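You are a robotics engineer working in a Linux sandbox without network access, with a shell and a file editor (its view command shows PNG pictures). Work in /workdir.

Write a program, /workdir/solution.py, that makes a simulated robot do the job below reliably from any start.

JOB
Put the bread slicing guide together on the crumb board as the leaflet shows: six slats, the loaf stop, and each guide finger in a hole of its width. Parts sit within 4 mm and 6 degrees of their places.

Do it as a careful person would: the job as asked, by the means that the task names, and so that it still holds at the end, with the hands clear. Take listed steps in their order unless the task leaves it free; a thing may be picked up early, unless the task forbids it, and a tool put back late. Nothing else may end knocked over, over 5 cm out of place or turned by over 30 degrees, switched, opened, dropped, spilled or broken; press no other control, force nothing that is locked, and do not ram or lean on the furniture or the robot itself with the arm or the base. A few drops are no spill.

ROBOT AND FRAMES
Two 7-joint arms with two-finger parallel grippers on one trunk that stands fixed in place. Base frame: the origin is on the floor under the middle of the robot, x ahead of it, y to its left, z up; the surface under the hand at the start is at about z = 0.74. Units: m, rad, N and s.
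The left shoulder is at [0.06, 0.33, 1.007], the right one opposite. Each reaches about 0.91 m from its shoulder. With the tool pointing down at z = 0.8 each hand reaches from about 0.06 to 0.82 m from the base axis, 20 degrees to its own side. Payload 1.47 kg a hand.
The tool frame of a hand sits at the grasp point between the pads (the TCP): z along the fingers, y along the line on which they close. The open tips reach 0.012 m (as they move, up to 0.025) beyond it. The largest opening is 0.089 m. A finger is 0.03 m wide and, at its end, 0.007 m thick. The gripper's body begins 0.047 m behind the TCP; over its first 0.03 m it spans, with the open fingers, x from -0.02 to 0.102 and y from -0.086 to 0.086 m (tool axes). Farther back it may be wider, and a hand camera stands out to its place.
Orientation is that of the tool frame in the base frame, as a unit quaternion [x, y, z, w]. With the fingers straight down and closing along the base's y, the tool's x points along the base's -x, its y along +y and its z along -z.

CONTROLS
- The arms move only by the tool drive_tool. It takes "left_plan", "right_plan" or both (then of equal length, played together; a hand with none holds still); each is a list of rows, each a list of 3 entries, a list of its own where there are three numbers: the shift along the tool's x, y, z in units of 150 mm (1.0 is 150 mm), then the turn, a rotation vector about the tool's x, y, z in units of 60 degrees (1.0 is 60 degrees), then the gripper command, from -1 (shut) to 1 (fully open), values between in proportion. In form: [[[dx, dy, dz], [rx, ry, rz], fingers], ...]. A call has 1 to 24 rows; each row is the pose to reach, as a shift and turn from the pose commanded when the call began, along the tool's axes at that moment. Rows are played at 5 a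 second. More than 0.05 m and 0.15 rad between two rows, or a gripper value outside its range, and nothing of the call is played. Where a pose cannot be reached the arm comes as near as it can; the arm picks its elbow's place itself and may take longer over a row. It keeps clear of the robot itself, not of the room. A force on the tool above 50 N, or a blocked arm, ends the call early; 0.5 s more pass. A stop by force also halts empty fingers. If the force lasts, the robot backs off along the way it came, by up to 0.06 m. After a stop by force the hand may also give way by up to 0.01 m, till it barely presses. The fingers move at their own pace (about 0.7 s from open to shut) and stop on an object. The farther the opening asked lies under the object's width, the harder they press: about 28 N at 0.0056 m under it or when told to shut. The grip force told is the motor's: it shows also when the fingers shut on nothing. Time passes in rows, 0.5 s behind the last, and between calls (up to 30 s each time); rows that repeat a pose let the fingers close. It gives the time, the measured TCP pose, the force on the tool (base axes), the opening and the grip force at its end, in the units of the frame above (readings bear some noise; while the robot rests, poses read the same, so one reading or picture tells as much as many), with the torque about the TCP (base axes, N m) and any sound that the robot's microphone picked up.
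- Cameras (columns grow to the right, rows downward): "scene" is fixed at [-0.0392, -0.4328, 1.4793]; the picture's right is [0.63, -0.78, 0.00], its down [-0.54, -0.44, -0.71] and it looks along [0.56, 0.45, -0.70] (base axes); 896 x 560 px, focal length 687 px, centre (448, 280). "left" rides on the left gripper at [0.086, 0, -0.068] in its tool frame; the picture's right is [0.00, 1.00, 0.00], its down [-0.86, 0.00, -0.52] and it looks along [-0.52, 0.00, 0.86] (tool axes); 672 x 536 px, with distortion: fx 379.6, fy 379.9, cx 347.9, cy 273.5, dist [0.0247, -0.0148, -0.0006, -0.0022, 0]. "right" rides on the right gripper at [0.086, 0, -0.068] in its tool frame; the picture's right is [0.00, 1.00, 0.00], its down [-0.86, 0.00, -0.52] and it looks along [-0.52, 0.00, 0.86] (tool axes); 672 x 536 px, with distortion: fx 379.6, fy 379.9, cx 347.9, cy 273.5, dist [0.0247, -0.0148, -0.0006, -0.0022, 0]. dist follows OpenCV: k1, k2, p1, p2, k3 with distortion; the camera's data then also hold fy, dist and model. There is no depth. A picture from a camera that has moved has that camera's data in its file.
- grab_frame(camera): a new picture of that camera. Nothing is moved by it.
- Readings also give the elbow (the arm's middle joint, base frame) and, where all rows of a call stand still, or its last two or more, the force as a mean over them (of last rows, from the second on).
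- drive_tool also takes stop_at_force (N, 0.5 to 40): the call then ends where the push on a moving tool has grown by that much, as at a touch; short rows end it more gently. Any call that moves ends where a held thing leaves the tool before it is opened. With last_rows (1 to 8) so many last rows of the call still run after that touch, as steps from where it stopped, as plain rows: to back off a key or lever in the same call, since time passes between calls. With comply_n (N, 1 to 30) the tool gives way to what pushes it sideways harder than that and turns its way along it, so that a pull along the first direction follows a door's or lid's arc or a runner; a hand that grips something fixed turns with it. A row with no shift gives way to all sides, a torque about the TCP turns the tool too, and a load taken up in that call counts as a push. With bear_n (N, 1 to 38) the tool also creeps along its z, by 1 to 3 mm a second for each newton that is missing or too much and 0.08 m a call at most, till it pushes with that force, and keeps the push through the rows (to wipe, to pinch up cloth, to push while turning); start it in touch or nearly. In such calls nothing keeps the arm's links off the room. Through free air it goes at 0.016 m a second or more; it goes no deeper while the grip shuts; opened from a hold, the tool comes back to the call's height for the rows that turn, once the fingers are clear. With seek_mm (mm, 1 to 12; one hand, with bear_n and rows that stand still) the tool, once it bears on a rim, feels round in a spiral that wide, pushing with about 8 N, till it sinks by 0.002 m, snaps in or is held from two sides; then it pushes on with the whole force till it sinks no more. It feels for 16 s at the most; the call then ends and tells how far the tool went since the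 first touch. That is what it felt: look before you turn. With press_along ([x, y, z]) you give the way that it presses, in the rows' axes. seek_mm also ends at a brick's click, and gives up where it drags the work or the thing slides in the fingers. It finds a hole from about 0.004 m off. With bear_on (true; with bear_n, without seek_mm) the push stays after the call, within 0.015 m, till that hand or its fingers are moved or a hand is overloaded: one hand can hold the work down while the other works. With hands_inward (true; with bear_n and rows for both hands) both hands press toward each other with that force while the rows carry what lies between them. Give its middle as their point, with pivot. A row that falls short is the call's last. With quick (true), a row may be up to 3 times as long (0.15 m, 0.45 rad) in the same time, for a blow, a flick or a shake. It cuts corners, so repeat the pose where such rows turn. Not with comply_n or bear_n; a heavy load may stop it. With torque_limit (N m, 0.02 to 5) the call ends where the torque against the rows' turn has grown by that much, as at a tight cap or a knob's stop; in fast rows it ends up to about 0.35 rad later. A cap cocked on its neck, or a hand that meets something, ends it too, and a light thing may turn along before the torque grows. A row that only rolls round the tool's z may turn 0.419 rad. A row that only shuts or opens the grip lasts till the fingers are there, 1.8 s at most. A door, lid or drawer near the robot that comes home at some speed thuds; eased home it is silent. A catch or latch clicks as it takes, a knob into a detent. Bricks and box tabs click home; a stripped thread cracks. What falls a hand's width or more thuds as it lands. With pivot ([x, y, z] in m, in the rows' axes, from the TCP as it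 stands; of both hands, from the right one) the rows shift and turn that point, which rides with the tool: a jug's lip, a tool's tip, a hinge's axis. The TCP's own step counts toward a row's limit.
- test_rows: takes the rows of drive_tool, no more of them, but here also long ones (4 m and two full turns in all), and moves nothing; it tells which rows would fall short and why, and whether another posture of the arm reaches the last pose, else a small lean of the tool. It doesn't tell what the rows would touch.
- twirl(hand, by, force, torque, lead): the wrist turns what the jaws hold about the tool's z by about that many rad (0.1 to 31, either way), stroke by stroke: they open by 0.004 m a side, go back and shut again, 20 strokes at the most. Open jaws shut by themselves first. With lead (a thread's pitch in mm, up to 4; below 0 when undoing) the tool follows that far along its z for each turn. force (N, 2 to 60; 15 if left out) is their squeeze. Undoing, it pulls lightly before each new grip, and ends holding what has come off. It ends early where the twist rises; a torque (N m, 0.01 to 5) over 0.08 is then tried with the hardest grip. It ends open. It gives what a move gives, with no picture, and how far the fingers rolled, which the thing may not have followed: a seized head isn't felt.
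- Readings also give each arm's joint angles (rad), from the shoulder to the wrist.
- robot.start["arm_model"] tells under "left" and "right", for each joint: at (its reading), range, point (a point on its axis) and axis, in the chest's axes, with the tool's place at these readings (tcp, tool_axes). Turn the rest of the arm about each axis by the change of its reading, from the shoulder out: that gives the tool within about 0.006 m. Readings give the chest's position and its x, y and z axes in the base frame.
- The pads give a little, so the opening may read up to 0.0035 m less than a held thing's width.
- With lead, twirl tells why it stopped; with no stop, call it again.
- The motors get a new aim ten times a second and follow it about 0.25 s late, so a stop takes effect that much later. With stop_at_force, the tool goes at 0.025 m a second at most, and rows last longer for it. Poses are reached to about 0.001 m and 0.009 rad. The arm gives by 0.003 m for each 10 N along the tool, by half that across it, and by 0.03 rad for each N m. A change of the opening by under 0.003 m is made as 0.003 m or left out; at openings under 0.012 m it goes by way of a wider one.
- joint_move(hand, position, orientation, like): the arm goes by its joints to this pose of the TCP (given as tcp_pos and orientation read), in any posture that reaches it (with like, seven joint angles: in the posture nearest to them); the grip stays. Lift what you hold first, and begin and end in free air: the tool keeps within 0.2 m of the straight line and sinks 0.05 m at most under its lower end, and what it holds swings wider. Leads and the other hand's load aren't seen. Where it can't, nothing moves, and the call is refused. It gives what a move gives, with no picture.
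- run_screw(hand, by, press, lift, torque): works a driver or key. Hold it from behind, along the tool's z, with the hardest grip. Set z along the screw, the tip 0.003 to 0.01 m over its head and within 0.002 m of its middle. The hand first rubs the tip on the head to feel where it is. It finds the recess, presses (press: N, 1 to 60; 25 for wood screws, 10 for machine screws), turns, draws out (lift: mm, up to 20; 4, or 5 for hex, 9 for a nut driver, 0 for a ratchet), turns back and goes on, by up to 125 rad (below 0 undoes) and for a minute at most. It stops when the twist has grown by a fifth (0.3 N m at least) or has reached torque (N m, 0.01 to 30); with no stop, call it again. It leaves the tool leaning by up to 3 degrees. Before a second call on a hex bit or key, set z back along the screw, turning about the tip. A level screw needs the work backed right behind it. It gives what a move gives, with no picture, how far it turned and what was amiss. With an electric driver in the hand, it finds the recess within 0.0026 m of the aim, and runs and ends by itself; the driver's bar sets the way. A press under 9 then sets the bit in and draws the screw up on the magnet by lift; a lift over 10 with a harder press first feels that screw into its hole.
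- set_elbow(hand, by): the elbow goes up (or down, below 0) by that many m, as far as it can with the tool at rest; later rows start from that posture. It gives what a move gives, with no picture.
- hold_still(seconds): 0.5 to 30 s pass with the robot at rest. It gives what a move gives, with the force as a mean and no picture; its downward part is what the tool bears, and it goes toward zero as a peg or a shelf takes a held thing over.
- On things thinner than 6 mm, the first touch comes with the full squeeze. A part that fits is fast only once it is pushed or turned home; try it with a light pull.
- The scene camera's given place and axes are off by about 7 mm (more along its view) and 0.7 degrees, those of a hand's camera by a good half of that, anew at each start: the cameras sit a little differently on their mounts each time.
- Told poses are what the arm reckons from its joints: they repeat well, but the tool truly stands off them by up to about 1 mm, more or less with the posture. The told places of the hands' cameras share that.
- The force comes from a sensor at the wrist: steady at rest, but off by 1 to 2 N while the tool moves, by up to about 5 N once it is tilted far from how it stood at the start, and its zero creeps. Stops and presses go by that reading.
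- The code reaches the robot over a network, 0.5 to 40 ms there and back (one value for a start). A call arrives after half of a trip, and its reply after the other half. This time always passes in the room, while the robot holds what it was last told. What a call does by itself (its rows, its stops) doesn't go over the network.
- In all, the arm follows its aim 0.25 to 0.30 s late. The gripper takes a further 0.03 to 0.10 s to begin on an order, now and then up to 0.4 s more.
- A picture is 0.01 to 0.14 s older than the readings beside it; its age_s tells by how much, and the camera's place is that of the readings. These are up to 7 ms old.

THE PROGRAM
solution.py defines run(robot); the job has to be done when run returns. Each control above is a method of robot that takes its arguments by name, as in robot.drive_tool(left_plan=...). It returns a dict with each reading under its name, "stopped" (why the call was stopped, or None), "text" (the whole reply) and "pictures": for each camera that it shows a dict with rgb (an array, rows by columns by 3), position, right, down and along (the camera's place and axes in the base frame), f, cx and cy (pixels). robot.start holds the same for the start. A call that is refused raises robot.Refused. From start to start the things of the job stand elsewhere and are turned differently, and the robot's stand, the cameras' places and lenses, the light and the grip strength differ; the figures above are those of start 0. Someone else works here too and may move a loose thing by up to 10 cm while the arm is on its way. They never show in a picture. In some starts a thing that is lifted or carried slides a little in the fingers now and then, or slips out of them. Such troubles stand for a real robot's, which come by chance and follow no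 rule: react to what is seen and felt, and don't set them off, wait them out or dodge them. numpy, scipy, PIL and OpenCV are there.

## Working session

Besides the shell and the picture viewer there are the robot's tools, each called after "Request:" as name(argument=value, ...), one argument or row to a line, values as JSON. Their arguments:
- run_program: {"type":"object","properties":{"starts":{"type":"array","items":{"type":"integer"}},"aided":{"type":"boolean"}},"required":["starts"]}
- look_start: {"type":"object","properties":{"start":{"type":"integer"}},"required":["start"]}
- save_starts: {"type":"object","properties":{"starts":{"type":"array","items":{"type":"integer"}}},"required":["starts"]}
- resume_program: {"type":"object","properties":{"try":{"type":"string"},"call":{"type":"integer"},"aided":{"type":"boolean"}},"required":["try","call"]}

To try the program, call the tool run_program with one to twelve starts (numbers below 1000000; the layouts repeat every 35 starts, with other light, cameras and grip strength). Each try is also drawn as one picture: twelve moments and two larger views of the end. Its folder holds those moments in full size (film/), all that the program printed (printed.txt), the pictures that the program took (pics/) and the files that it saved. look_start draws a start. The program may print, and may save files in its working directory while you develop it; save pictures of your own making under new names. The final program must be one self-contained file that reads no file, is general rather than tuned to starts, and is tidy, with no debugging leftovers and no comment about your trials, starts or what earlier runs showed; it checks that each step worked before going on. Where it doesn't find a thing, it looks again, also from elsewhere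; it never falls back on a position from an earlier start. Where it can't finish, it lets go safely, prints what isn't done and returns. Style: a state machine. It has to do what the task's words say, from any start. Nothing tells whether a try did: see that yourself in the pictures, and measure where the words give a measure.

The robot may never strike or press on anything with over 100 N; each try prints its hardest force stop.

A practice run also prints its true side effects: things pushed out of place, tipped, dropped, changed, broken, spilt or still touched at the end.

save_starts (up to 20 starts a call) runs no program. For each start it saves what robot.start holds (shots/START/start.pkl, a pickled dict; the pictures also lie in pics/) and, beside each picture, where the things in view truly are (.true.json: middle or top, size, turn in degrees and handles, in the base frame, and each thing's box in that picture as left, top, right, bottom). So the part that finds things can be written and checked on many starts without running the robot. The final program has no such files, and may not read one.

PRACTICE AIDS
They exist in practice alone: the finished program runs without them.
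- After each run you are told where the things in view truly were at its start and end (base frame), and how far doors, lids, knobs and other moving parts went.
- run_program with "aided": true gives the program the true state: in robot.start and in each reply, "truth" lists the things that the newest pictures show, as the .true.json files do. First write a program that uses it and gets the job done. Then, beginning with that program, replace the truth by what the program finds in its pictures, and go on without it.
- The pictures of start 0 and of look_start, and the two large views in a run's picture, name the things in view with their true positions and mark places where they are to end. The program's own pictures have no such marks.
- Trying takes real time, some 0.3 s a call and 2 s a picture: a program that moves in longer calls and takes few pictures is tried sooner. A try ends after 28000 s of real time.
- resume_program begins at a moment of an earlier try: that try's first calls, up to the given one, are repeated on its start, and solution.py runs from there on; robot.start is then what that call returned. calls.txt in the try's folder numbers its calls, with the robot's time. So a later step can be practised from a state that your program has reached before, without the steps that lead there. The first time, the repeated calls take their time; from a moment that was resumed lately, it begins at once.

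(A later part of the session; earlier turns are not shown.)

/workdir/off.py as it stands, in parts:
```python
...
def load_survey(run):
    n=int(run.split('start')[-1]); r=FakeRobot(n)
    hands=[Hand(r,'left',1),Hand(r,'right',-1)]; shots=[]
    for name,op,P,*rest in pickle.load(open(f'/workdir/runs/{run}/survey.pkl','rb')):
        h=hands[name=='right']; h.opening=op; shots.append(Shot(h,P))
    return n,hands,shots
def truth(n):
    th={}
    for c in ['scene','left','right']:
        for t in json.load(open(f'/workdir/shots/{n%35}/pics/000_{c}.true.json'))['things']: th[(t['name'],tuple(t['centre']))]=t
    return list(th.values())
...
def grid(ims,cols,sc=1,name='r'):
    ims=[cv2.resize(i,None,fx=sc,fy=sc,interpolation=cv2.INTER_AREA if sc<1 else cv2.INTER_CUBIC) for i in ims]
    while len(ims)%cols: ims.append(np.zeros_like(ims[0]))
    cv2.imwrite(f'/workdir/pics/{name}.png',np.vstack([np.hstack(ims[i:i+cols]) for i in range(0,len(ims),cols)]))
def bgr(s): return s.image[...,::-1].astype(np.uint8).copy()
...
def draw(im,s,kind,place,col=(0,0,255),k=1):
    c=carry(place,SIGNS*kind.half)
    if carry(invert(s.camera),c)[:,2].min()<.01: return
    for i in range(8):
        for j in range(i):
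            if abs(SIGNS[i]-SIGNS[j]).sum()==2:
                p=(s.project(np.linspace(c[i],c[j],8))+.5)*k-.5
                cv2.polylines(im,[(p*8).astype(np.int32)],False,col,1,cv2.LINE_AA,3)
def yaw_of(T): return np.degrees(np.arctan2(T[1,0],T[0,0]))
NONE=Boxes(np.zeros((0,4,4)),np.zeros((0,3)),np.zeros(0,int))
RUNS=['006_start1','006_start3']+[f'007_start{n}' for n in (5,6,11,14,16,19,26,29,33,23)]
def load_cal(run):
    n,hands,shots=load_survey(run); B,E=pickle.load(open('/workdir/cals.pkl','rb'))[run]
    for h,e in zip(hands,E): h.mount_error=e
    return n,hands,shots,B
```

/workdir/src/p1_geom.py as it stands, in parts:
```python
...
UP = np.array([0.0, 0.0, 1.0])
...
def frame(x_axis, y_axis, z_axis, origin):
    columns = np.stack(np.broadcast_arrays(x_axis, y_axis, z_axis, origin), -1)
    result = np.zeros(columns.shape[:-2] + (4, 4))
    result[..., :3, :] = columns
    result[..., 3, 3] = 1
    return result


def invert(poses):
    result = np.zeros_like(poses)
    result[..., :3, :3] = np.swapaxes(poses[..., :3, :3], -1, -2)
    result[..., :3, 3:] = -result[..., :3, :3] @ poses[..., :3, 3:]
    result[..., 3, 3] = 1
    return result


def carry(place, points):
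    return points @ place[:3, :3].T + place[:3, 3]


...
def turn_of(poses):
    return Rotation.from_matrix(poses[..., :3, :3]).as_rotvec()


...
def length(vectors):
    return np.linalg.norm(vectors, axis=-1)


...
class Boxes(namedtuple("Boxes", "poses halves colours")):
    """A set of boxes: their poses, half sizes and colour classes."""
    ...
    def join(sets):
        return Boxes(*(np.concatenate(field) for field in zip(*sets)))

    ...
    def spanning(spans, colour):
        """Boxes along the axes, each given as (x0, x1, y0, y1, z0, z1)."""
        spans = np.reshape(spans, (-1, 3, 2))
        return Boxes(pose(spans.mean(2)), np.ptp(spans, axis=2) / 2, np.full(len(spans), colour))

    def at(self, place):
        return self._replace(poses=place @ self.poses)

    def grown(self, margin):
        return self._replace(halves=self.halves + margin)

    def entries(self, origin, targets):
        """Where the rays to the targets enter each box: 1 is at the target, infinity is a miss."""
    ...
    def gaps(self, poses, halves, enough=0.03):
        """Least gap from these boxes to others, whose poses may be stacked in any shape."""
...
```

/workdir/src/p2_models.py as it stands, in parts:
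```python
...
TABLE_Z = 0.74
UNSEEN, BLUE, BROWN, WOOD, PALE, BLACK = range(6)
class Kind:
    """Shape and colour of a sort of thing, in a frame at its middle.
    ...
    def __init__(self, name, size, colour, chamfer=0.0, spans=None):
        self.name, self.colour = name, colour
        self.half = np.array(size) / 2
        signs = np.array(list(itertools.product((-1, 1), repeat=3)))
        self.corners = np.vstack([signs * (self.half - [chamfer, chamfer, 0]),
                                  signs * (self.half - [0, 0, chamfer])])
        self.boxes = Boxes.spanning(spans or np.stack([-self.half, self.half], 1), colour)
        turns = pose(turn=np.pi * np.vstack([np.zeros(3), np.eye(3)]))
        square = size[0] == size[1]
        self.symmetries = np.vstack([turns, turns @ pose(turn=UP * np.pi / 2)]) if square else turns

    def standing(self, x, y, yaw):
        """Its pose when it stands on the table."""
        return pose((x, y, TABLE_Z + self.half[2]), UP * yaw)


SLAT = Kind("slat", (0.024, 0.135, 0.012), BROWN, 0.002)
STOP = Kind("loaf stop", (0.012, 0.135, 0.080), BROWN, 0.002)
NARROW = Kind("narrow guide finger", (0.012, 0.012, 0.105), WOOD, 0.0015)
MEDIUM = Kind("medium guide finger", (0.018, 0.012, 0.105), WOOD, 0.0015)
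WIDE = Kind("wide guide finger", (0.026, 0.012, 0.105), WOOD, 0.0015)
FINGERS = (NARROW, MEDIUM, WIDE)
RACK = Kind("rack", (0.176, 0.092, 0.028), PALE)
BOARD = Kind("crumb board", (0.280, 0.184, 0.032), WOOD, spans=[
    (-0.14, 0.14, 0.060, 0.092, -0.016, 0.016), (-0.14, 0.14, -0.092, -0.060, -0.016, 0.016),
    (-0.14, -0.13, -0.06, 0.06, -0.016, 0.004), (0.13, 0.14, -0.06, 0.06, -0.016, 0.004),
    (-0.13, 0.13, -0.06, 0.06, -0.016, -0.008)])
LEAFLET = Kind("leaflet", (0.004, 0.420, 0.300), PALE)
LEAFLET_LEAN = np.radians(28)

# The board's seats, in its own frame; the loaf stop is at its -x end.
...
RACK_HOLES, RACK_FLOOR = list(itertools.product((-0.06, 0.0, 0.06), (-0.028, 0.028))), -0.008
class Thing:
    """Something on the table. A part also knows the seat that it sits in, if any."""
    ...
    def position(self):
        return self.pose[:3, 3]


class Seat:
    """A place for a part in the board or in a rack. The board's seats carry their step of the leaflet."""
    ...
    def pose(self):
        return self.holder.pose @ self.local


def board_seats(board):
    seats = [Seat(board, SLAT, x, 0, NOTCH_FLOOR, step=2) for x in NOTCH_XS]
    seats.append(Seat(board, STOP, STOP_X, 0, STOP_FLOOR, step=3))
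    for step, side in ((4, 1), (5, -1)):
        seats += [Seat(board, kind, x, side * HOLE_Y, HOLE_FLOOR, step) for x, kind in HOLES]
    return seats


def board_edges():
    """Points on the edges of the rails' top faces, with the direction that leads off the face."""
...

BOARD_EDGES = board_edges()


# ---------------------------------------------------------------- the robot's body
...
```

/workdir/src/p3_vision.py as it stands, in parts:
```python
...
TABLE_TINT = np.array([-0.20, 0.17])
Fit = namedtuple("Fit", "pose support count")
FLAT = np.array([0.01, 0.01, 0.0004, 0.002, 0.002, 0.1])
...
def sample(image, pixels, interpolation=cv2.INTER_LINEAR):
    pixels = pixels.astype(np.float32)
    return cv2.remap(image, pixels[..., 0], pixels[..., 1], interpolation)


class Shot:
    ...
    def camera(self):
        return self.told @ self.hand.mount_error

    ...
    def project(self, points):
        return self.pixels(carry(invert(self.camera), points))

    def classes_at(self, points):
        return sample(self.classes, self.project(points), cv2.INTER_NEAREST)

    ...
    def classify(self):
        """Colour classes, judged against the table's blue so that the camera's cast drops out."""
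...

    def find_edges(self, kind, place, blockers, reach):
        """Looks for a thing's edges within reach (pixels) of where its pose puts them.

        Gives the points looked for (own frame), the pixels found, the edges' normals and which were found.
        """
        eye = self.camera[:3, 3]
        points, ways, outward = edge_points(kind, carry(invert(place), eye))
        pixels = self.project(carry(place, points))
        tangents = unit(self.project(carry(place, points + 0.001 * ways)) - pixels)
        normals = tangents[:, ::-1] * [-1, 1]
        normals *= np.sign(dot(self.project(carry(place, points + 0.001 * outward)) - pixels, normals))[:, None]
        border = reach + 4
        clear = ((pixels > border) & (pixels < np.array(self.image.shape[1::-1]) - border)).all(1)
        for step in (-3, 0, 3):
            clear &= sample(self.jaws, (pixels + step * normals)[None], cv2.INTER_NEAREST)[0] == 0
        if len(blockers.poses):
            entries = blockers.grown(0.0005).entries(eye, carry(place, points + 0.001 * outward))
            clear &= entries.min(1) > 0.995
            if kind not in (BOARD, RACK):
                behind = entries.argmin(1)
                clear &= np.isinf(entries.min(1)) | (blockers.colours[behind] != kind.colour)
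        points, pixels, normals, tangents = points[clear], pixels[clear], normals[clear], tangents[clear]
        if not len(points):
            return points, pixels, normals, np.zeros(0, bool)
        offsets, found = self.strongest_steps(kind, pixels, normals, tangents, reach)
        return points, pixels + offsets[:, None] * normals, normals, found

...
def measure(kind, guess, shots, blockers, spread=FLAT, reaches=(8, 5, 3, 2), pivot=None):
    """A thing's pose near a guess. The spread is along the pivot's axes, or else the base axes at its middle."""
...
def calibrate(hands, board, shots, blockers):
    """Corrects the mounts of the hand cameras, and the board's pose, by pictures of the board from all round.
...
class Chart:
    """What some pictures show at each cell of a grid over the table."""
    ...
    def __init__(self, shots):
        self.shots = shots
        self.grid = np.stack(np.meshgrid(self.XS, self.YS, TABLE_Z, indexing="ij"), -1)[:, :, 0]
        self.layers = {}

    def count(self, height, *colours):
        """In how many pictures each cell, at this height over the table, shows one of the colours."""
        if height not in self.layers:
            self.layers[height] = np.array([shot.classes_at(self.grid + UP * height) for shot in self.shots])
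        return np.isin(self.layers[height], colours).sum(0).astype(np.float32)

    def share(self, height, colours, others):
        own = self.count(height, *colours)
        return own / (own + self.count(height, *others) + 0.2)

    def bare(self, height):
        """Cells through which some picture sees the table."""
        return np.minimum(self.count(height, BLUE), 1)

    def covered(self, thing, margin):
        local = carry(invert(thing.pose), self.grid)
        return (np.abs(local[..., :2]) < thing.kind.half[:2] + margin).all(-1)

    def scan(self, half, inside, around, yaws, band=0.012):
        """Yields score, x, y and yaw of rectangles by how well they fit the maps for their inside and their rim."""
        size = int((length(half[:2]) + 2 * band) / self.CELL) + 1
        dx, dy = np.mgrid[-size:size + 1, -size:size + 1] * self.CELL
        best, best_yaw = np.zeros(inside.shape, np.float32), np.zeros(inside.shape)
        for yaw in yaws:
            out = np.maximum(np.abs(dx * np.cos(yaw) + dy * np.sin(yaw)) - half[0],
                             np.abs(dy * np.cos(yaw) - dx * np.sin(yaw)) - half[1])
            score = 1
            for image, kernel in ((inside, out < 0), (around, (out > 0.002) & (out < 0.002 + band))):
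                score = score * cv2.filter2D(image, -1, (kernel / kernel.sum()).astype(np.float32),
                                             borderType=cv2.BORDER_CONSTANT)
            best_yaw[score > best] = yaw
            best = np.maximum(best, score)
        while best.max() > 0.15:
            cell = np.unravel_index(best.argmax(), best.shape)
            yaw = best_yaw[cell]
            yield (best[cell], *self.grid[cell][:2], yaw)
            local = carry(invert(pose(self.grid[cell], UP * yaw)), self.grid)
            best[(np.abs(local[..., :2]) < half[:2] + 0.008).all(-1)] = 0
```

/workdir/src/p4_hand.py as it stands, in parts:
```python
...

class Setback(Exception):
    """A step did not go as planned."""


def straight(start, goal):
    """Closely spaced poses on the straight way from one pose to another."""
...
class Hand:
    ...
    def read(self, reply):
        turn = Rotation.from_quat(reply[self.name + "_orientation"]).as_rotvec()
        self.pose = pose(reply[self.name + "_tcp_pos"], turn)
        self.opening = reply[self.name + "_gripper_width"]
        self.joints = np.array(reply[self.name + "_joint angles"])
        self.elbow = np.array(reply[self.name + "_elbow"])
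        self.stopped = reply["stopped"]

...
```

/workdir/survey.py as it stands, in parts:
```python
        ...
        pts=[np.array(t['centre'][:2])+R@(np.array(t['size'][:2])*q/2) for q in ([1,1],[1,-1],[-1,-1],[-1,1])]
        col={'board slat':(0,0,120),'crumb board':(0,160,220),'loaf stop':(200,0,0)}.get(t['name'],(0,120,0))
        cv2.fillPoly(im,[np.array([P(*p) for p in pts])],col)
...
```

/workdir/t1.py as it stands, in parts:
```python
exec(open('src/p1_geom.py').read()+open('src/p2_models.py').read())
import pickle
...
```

```bash
cd /workdir && cat > t6.py <<'EOF'
from off import *
import off
out={}
for run in RUNS:
    n,hands,shots,B=load_cal(run)
    T=[t for t in truth(n) if 'finger' in t['name'] and t['centre'][1]<0]
    c=np.mean([t['centre'] for t in T],0); G=pose([c[0],c[1],.754],UP*np.radians(T[0]['yaw']))
    f0=measure(RACK,G,shots,NONE)
    b=Thing(BOARD,B); E0=[h.mount_error for h in hands]
    for h in hands: h.mount_error=np.eye(4)
    t=time.time(); q=calibrate(hands,b,shots,NONE); t=time.time()-t
    f=measure(RACK,G,shots,NONE)
    print(n,'%.2f %.1fs'%(q,t),(f0.pose[:3,3]-G[:3,3]).round(4)*1e3,'%.2f'%f0.support,(f.pose[:3,3]-G[:3,3]).round(4)*1e3,'%.2f'%f.support,[(lambda e:np.r_[e[:3,3],turn_of(e)].round(4)*1e3)(invert(a)@h.mount_error) for a,h in zip(E0,hands)])
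    if n==16:
        for s in shots:
            g=measure(RACK,f.pose,[s],NONE); k=measure(BOARD,b.pose,[s],NONE); print('   ',s.hand.name,(g.pose-f.pose)[:3,3].round(4)*1e3,g.count,(k.pose-b.pose)[:3,3].round(4)*1e3,k.count)
    out[run]=(b.pose,[h.mount_error for h in hands])
pickle.dump(out,open('cals.pkl','wb'))
EOF
python t6.py
```

```text
1 0.94 1.2s [-0.9  0.1 -0.2] 0.78 [-0.6  0.1 -0.2] 0.81 [array([-0.2, -0.1,  0.1,  0.4,  0.8, -1.2]), array([-0.3, -0. ,  0.1,  0.2,  0.7, -1.4])]
3 0.99 1.2s [-0.1 -0.  -0.3] 0.77 [ 0.2  0.3 -0.4] 0.79 [array([ 0.1, -0.1,  0.2, -0.3,  0.5,  1.3]), array([ 0.2, -0. ,  0. ,  1. , -1.1,  1.1])]
5 0.99 1.1s [ 0.2 -0.4 -0.5] 0.73 [ 0.4 -0.1 -0.7] 0.82 [array([-0.1, -0.1,  0.2,  0.8,  0.5, -1.6]), array([-0.1, -0.3,  0.2, -0.5, -0.9, -1.8])]
6 0.92 1.4s [-0.3 -0.7 -0.1] 0.80 [-0.3 -0.6 -0.2] 0.81 [array([ 0.1, -0. ,  0.1,  0.2, -0.4,  0.4]), array([ 0.1, -0. ,  0.2,  0.2, -0.5,  0.3])]
11 0.95 1.3s [ 0.3 -0.2  0. ] 0.85 [ 0.3 -0.1 -0.1] 0.85 [array([-0. , -0. ,  0. ,  0.3,  0.1,  0.3]), array([-0. ,  0. ,  0.1,  0.3, -0.4,  0.2])]
14 0.95 1.4s [-0.3  0.3  0. ] 0.82 [-0.3  0.2 -0.2] 0.82 [array([ 0. ,  0.1, -0. ,  0.5, -0.2, -0.1]), array([-0.1, -0. ,  0.1, -0.1,  0.6,  0.3])]
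16 0.98 1.1s [-1.9 -0.3 -0.3] 0.61 [-0.8 -0.1 -0.2] 0.82 [array([-0.7, -0.1,  0.2,  0.4,  2.9, -4.8]), array([-0.6, -0.2,  0.4,  0.2,  2. , -5.1])]
    left [0. 0. 0.] 0 [ 0.1  0.4 -0. ] 19
    left [0. 0. 0.] 0 [0. 0. 0.] 0
    left [0. 0. 0.] 0 [-0.2  0.1  0.1] 394
    left [0. 0. 0.] 0 [-0.2  0.2 -0.2] 454
    right [-3.6  0.9  0.1] 63 [ 0.3 -0.5 -0. ] 40
    right [0.3 0.3 0.2] 89 [-0.   0.6 -0. ] 116
    right [ 0.2 -0.6  0. ] 28 [-0.  -0.4  0.2] 389
    right [-0.3  0.3 -0. ] 54 [-0.2 -0.3 -0.1] 454
    left [0. 0. 0.] 0 [-0.   0.8 -0.1] 454
    left [0. 0. 0.] 0 [0.2 0.4 0.1] 418
    left [-0.5  0.2 -0. ] 33 [ 0.3  0.8 -0.1] 435
    right [0. 0. 0.] 0 [-0.  -0.7 -0. ] 446
    right [0. 0. 0.] 0 [ 0.1 -0.4 -0.2] 441
    right [ 0.4 -0.7  0. ] 25 [-0.3 -0.8 -0.1] 428
19 0.99 1.3s [-0.1 -0.6 -0.2] 0.78 [ 0.3 -0.3 -0.1] 0.81 [array([-0.3, -0. ,  0.1, -0.1,  1.2, -2.4]), array([-0.3,  0.2, -0.2,  0.7,  0.4, -2.4])]
26 0.98 1.3s [-0.8  0.6 -0.5] 0.80 [-0.5  0.6 -0.7] 0.80 [array([ 0. , -0.1,  0.2, -0.2,  0.5,  0.2]), array([ 0.1, -0.1, -0. ,  0.8, -0.3, -0.1])]
29 0.96 1.3s [-0.1 -0.  -0.1] 0.84 [-0.2  0.1  0. ] 0.84 [array([ 0.3, -0.1,  0.2, -0.6, -1.6,  0.5]), array([ 0.2,  0. , -0.1, -0.1, -1.1,  0.3])]
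33 0.97 1.1s [-0.2 -0.2 -0.1] 0.84 [-0.2 -0.2 -0.1] 0.85 [array([-0. , -0.1,  0.1, -0. ,  0.4,  0.8]), array([ 0. , -0.1,  0.1,  0.1, -0.2,  0.5])]
23 0.96 1.3s [ 0.6  0.3 -0.1] 0.68 [ 0.5  0.3 -0. ] 0.73 [array([-0.4,  0. , -0.2,  0.1,  1.7, -1.3]), array([-0.2,  0.1,  0. , -0. ,  0.3, -1.8])]
```

```bash
cd /workdir && python - <<'EOF'
s=open('src/p3_vision.py').read()
s=s.replace('''        self.layers = {}

''','''        self.layers = {}
        blue = cv2.morphologyEx(self.bare(0).astype(np.uint8), cv2.MORPH_OPEN, np.ones((12, 12), np.uint8))
        self.table = np.zeros(blue.shape, np.float32)
        if blue.any():
            cv2.fillConvexPoly(self.table, cv2.convexHull(cv2.findNonZero(blue)), 1)

''')
s=s.replace('''        return own / (own + self.count(height, *others) + 0.2)''','''        return self.table * own / (own + self.count(height, *others) + 0.2)''')
s=s.replace('''    def covered(self, thing, margin):
        local = carry(invert(thing.pose), self.grid)
        return (np.abs(local[..., :2]) < thing.kind.half[:2] + margin).all(-1)
''','''    def outside(self, place, half):
        """Cells that a rectangle leaves free."""
        return (np.abs(carry(invert(place), self.grid)[..., :2]) > half[:2]).any(-1)
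''')
s=s.replace('''        """Yields score, x, y and yaw of rectangles by how well they fit the maps for their inside and their rim."""''','''        """Yields the poses of rectangles on the table, by how well they fit the maps for inside and rim."""''')
s=s.replace('''            yaw = best_yaw[cell]
            yield (best[cell], *self.grid[cell][:2], yaw)
            local = carry(invert(pose(self.grid[cell], UP * yaw)), self.grid)
            best[(np.abs(local[..., :2]) < half[:2] + 0.008).all(-1)] = 0
''','''            place = pose(self.grid[cell], UP * best_yaw[cell])
            yield place
            best *= self.outside(place, half + 0.012)
''').replace("while best.max() > 0.15:","while best.max() > 0.3:")
s=s.replace('''    def find_edges(self''','''    def agreement(self, kind, place, blockers):
        """Share of the points in a thing that show its colour, of those in plain view; 1 if too few are."""
        points = carry(place, kind.core)
        classes = self.classes_at(points[None])[0]
        clear = (classes != UNSEEN) & (blockers.grown(0.002).entries(self.camera[:3, 3], points) > 1).all(1)
        return np.mean(classes[clear] == kind.colour) if clear.mean() > 0.25 else 1.0

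    def find_edges(self''')
open('src/p3_vision.py','w').write(s)
s=open('src/p2_models.py').read()
s=s.replace('''        self.boxes = Boxes.spanning(''','''        self.core = np.array(list(itertools.product(*(
            np.linspace(-1, 1, int(half / 0.008) + 3)[1:-1] * half for half in self.half))))
        self.boxes = Boxes.spanning(''')
s=s.replace('''
    def standing(self, x, y, yaw):
        """Its pose when it stands on the table."""
        return pose((x, y, TABLE_Z + self.half[2]), UP * yaw)
''','''
    def resting(self, axis=2):
        """Its pose over a spot of the table when that one of its axes is upright, and its half sizes then."""
        rotation = np.roll(np.eye(3), 2 - axis, 0)
        half = rotation @ self.half
        return frame(*rotation.T, UP * half[2]), half
''')
s=s.replace('LEAFLET = Kind("leaflet", (0.004, 0.420, 0.300), PALE)\nLEAFLET_LEAN = np.radians(28)\n','''LEAFLET = Kind("leaflet", (0.020, 0.420, 0.300), PALE)
LEAFLET_FOOT = Kind("leaflet's foot", (0.200, 0.420, 0.006), PALE)
LEAFLET_ON_FOOT = pose((-0.1, 0, 0), (0, np.radians(28), 0)) @ pose((0.01, 0, 0.15))
PARTS = {SLAT: 6, STOP: 1, NARROW: 4, MEDIUM: 4, WIDE: 4}
''')
s=s.replace('''BOARD_EDGES = board_edges()
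''','''BOARD_EDGES = board_edges()
NO_BOXES = Boxes(np.zeros((0, 4, 4)), np.zeros((0, 3)), np.zeros(0, int))
''')
open('src/p2_models.py','w').write(s)
EOF
git init -q . 2>/dev/null; mv src/p4_hand.py src/p5_hand.py
cat > src/p4_scene.py <<'EOF'


# ---------------------------------------------------------------- what stands where

class Setback(Exception):
    """A step did not go as planned."""


ALL_YAWS = np.radians(np.arange(0, 180, 4))
IN_SEAT = np.array([0.0005, 0.0005, 0.0003, 0.003, 0.003, 0.01])


class Scene:
    """All that is known of the things on the table."""

    def __init__(self):
        self.board = Thing(BOARD, np.eye(4))
        self.seats = board_seats(self.board)
        self.fixtures, self.racks, self.rack_seats, self.parts = [], [], [], []
        self.chart = None

    def boxes(self, *left_out):
        things = [self.board] + self.fixtures + self.racks + self.parts
        return Boxes.join([NO_BOXES] + [thing.boxes for thing in things if thing not in left_out])

    def occupant(self, seat):
        return next((part for part in self.parts if part.seat is seat), None)

    def open_seats(self):
        return [seat for seat in self.seats if self.occupant(seat) is None]

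    def spare_parts(self):
        return [part for part in self.parts if part.seat not in self.seats]

    def move(self, thing, place):
        """Takes note of a thing's pose; what sits in it goes along."""
        for part in self.parts:
            if part.seat and part.seat.holder is thing:
                part.pose = place @ invert(thing.pose) @ part.pose
        thing.pose = place

    def update(self, thing, shots, spread=FLAT, extra=NO_BOXES):
        """Measures a thing again near where it was, and tells whether it is there."""
        fit = measure(thing.kind, thing.pose, shots, Boxes.join([self.boxes(thing), extra]), spread)
        if fit.support > 0.6:
            self.move(thing, fit.pose)
        return fit.support > 0.6

    def shows(self, part, shots):
        blockers = self.boxes(part)
        return min(shot.agreement(part.kind, part.pose, blockers) for shot in shots) > 0.6

    def find_board(self, shots):
        """Finds the board, with its holes at the right end."""
        self.chart = chart = Chart(shots)
        top = 2 * BOARD.half[2]
        spots = chart.scan(BOARD.half, chart.share(top, (WOOD, BROWN), (BLUE,)), chart.bare(top), ALL_YAWS)
        seated = [(part.kind, part.seat.local) for part in self.parts if part.seat in self.seats]
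        fits = []
        for spot in itertools.islice(spots, 1):
            for yaw in (0, np.pi):
                fit = Fit(spot @ pose(UP * top / 2, UP * yaw), 0, 0)
                for reaches in ((12, 8), (5, 3, 2)):
                    blockers = Boxes.join([NO_BOXES] + [kind.boxes.at(fit.pose @ local) for kind, local in seated])
                    fit = measure(BOARD, fit.pose, shots, blockers, reaches=reaches)
                fits.append(fit)
        if not fits:
            raise Setback("the crumb board is not to be seen")
        self.move(self.board, max(fits, key=lambda fit: fit.support).pose)
        return fits

    def find_the_rest(self, shots):
        """Finds leaflet, racks and parts anew. Parts in the board are kept unless the pictures deny them."""
        self.chart = Chart(shots)
        self.fixtures, self.racks, self.rack_seats = [], [], []
        self.parts = [part for part in self.parts if part.seat in self.seats]
        free = self.chart.outside(self.board.pose, BOARD.half)
        free &= self.find_leaflet(free)
        free &= self.find_racks(shots, free)
        for kind, axis in ((STOP, 2), (SLAT, 2)):
            self.find_resting(kind, axis, shots, free)

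    def find_leaflet(self, free):
        chart, half = self.chart, LEAFLET_FOOT.half
        front = half * [0.5, 1, 1]
        solid = chart.table * free * (1 - chart.bare(0)) * np.minimum(chart.count(0, PALE), 1)
        for spot in chart.scan(front, solid, chart.bare(0), np.radians(np.arange(-30, 31, 2)), band=0.02):
            foot = spot @ pose(half - front)
            self.fixtures = [Thing(LEAFLET_FOOT, foot), Thing(LEAFLET, foot @ LEAFLET_ON_FOOT)]
            return chart.outside(foot @ pose((half[0], 0, 0)), half * [2, 1, 1])
        raise Setback("the leaflet is not to be seen")

    def find_racks(self, shots, free):
        chart, (stance, half) = self.chart, RACK.resting()
        inside = free * chart.share(2 * half[2], (PALE,), (BLUE,))
        for spot in itertools.islice(chart.scan(half, inside, chart.bare(2 * half[2]), ALL_YAWS), 4):
            fit = measure(RACK, spot @ stance, shots, self.boxes())
            if fit.support > 0.5:
                self.add_rack(Thing(RACK, fit.pose), shots)
                free = free & chart.outside(fit.pose, half)
        return free

    def add_rack(self, rack, shots):
        """Takes in a rack, and the fingers that stand in it."""
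        self.racks.append(rack)
        holes = [[Seat(rack, kind, x, y, RACK_FLOOR) for kind in FINGERS] for x, y in RACK_HOLES]
        blockers = self.boxes()
        holes = [seats for seats in holes
                 if min(shot.agreement(NARROW, seats[0].pose, blockers) for shot in shots) > 0.6]
        for seats in holes:
            others = Boxes.join([blockers] + [NARROW.boxes.at(other[0].pose) for other in holes if other is not seats])
            fits = {seat: measure(seat.kind, seat.pose, shots, others, IN_SEAT, (3, 2)) for seat in seats}
            seat = max(seats, key=lambda seat: fits[seat].support)
            if fits[seat].support > 0.5:
                self.rack_seats.append(seat)
                self.parts.append(Thing(seat.kind, fits[seat].pose, seat))

    def missing(self, kind):
        return PARTS[kind] - sum(part.kind is kind for part in self.parts)

    def find_resting(self, kind, axis, shots, free):
        """Looks for parts that rest on the table with that axis upright."""
        chart, (stance, half) = self.chart, kind.resting(axis)
        level = round(1.5 * half[2], 3)
        others = [colour for colour in (BLUE, PALE, BROWN, WOOD) if colour != kind.colour]
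        inside = free * chart.share(level, (kind.colour,), (BLUE,))
        around = np.minimum(chart.count(level, *others), 1)
        for spot in itertools.islice(chart.scan(half, inside, around, ALL_YAWS), 12):
            if self.missing(kind):
                self.try_part(kind, spot @ stance, shots, FLAT)

    def try_part(self, kind, guess, shots, spread):
        blockers = self.boxes()
        fit = measure(kind, guess, shots, blockers, spread)
        part = Thing(kind, fit.pose)
        if fit.support > 0.6 and self.shows(part, shots) and blockers.gaps(fit.pose, kind.half) > -0.003:
            self.parts.append(part)
        part.fit = fit
EOF
python - <<'EOF'
s=open('/workdir/src/p5_hand.py').read()
s=s.replace('''class Setback(Exception):
    """A step did not go as planned."""


''','')
open('/workdir/src/p5_hand.py','w').write(s)
EOF
cat > t7.py <<'EOF'
from off import *
ims=[]; scenes={}
for run in RUNS:
    n,hands,shots=load_survey(run); t=time.time()
    sc=Scene(); fits=sc.find_board(shots)
    q=calibrate(hands,sc.board,shots,NONE); t1=time.time()
    sc.find_the_rest(shots)
    T=truth(n); errs=[]
    for tt in T:
        c=[p for p in sc.parts+[sc.board] if p.kind.name==tt['name'].replace('board slat','slat')]
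        p=min(c,key=lambda p:length(p.position-tt['centre']),default=None)
        errs.append(99 if p is None else length(p.position-tt['centre'])*1e3)
    print(n,['%.2f'%f.support for f in fits],'%.2f'%q,len(sc.racks),[sc.missing(k) for k in PARTS],'maxerr %.1f'%max(errs),'%.1f %.1f s'%(t1-t,time.time()-t1),'leaf',sc.fixtures[0].position[:2],'%.0f'%yaw_of(sc.fixtures[0].pose),['%.2f'%p.fit.support for p in sc.parts if hasattr(p,'fit')])
    s=shots[2]; im=bgr(s)
    for p in sc.parts+sc.racks+sc.fixtures+[sc.board]: draw(im,s,p.kind,p.pose)
    ims.append(im)
grid(ims,4,.7)
EOF
python t7.py
```

```text
1 ['0.31', '0.50'] 0.94 2 [3, 0, 0, 0, 0] maxerr 383.9 2.5 5.4 s leaf [0.9855 0.107 ] 8 ['0.96', '0.95', '0.97', '0.90']
3 ['0.33', '0.58'] 0.99 2 [2, 0, 1, 0, 0] maxerr 459.3 2.2 4.9 s leaf [0.878 0.068] 0 ['0.73', '0.85', '0.79', '0.72', '0.75']
5 ['0.23', '0.42'] 0.99 2 [1, 0, 0, 0, 0] maxerr 196.0 2.3 5.4 s leaf [ 0.9055 -0.007 ] -8 ['0.79', '0.90', '0.90', '0.93', '0.87', '0.89']
6 ['0.42', '0.25'] 0.91 2 [1, 0, 1, 0, 0] maxerr 129.6 2.4 5.4 s leaf [ 0.906 -0.06 ] 0 ['0.91', '0.89', '0.96', '0.91', '0.70', '0.86']
11 ['0.27', '0.45'] 0.94 2 [2, 0, 0, 0, 0] maxerr 230.6 2.2 5.1 s leaf [ 0.966  -0.0783] 2 ['0.95', '0.91', '0.89', '0.98', '0.93']
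14 ['0.22', '0.35'] 0.96 2 [2, 0, 0, 0, 0] maxerr 163.3 2.2 5.3 s leaf [0.9417 0.0108] -6 ['0.88', '0.95', '0.96', '0.95', '0.91']
16 ['0.42', '0.27'] 0.98 2 [1, 0, 0, 1, 1] maxerr 78.3 2.1 5.0 s leaf [ 0.9497 -0.0252] -6 ['0.79', '0.90', '0.85', '0.96', '0.94', '0.92']
19 ['0.20', '0.41'] 0.99 2 [1, 0, 0, 0, 0] maxerr 91.8 2.0 5.3 s leaf [ 0.974  -0.0263] 2 ['0.96', '0.93', '0.95', '0.89', '0.96', '0.89']
26 ['0.21', '0.31'] 0.98 2 [1, 0, 0, 0, 0] maxerr 86.9 2.3 5.3 s leaf [ 0.9379 -0.0235] -4 ['0.94', '0.90', '0.92', '0.94', '0.86', '0.90']
29 ['0.50', '0.24'] 0.97 1 [1, 1, 1, 3, 3] maxerr 368.1 2.2 4.9 s leaf [ 0.99   -0.0057] -2 ['0.66', '0.69', '0.68', '0.73', '0.64']
33 ['0.38', '0.25'] 0.97 2 [1, 0, 0, 0, 0] maxerr 66.9 2.2 4.7 s leaf [ 0.9775 -0.017 ] 8 ['0.94', '0.96', '0.93', '0.98', '0.99', '0.91']
23 ['0.22', '0.40'] 0.96 2 [1, 0, 0, 0, 0] maxerr 341.1 2.3 5.3 s leaf [0.8939 0.0005] -4 ['0.82', '0.79', '0.90', '0.73', '0.81', '0.74']
```

View /workdir/pics/r.png

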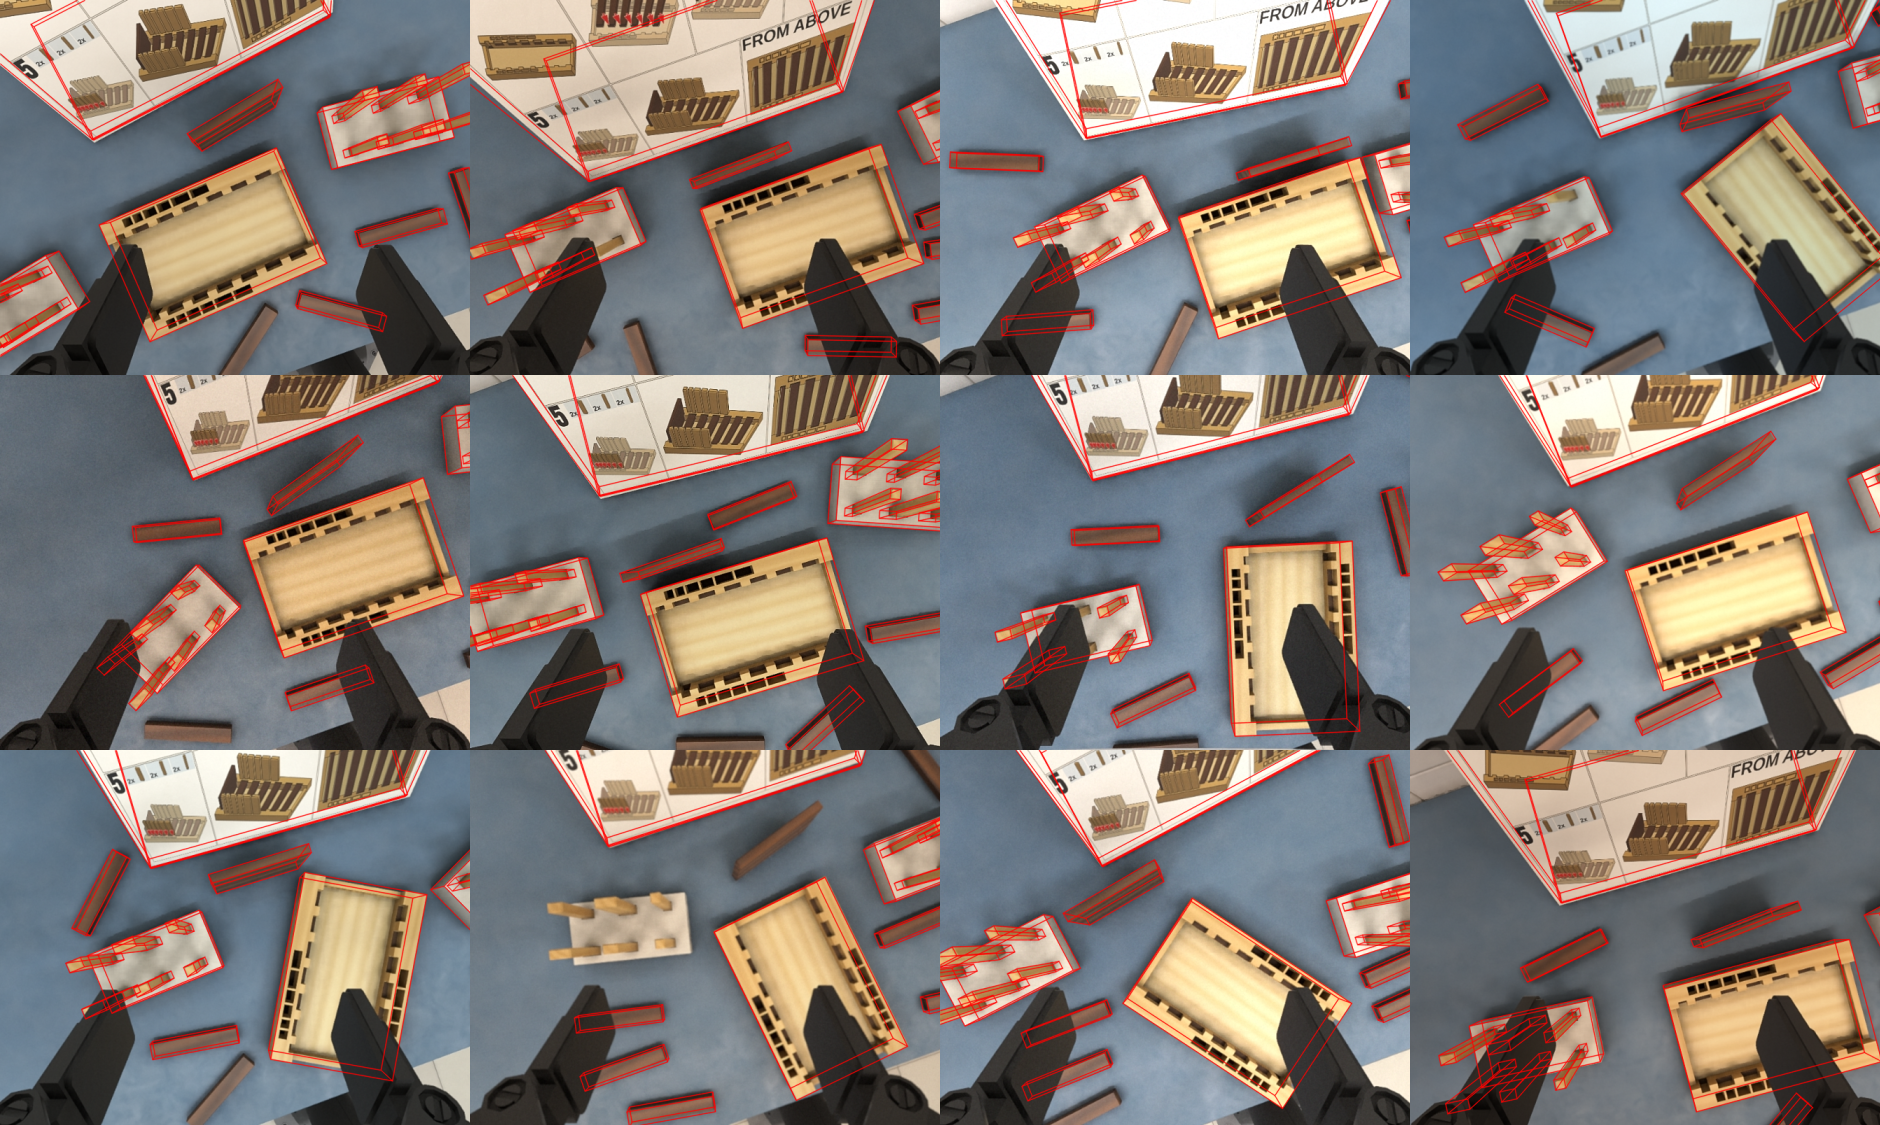

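```bash
cd /workdir && cat > t8.py <<'EOF'
from off import *
import matplotlib
EOF
python t8.py 2>&1 | tail -1; cat > t8.py <<'EOF'
from off import *
KN={'board slat':SLAT,'loaf stop':STOP,'narrow guide finger':NARROW,'medium guide finger':MEDIUM,'wide guide finger':WIDE,'crumb board':BOARD}
data=[]
for run in RUNS:
    n,hands,shots,B=load_cal(run)
    things=[Thing(KN[t['name']],pose(t['centre'],UP*np.radians(t['yaw']))) for t in truth(n)]
    T=[t for t in truth(n) if 'finger' in t['name'] and t['centre'][1]<0]; c=np.mean([t['centre'] for t in T],0)
    things.append(Thing(RACK,pose([c[0],c[1],.754],UP*np.radians(T[0]['yaw']))))
    L=[t for t in truth(n) if 'finger' in t['name'] and t['centre'][1]>0]; a=np.radians(L[0]['yaw']); c=np.mean([t['centre'] for t in L],0)-.06*np.array([np.cos(a),np.sin(a),0])
    lr=Thing(RACK,pose([c[0],c[1],.754],UP*a)); extra=[lr]+[Thing(WIDE,Seat(lr,WIDE,x,y,RACK_FLOOR).pose) for x,y in RACK_HOLES if x<.05]
    for s in shots:
        s.classify()
        sm=cv2.GaussianBlur(s.image,(0,0),1.)+4; tint=np.log(sm[...,::2]/sm[...,1:2])-s.hand.table_tint+TABLE_TINT; F=np.dstack([tint,sm[...,1]/s.hand.table_light,sm.max(2)]).astype(np.float32)
        for th in things:
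            pts=th.kind.core.copy()
            if th.kind in(RACK,SLAT): pts[:,2]=th.kind.half[2]
            if th.kind is BOARD: pts=np.array([(x,y,.016) for x in np.linspace(.04,.13,6) for y in(-.08,.08)]+[(x,y,-.008) for x in np.linspace(-.1,.1,6) for y in(-.02,0,.01)])
            pts=carry(th.pose,pts[::max(1,len(pts)//20)])
            bl=Boxes.join([o.boxes for o in things+extra if o is not th]).grown(.004)
            ok=(s.classes_at(pts[None])[0]!=UNSEEN)&(bl.entries(s.camera[:3,3],pts)>1).all(1); px=s.project(pts); ok&=(px>3).all(1)&(px<[668,532]).all(1)
            f=sample(F,px[None])[0][ok]; data+=[(th.kind.colour if th.kind is not BOARD else 6,n,*v) for v in f]
        m=cv2.erode((s.classes==BLUE).astype(np.uint8),np.ones((5,5)))>0; v=F[m]; data+=[(BLUE,n,*x) for x in v[::3000]]
D=np.array(data); np.save('cols.npy',D)
ims=[np.full((600,750,3),255,np.uint8) for _ in range(2)]
col={BLUE:(255,100,0),BROWN:(0,0,160),WOOD:(0,170,0),PALE:(120,120,120),6:(0,200,230)}
for c,n,r,b,l,mx in D[np.random.permutation(len(D))]:
    cv2.circle(ims[0],(int((r+.4)*700),int((.4-b)*500)),1,col[c],-1); cv2.circle(ims[1],(int((r-b+.6)*400),int(600-l*200)),1,col[c],-1)
for v in np.arange(-.8,1.3,.2):
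    cv2.putText(ims[0],'%.1f'%v,(int((v+.4)*700),595),0,.4,0); cv2.putText(ims[0],'%.1f'%v,(0,int((.4-v)*500)),0,.4,0); cv2.putText(ims[1],'%.1f'%v,(int((v+.6)*400),595),0,.4,0)
for v in np.arange(.5,3,.5): cv2.putText(ims[1],'%.1f'%v,(0,int(600-v*200)),0,.4,0)
grid(ims,2)
EOF
python t8.py
```

```text
ModuleNotFoundError: No module named 'matplotlib'
```

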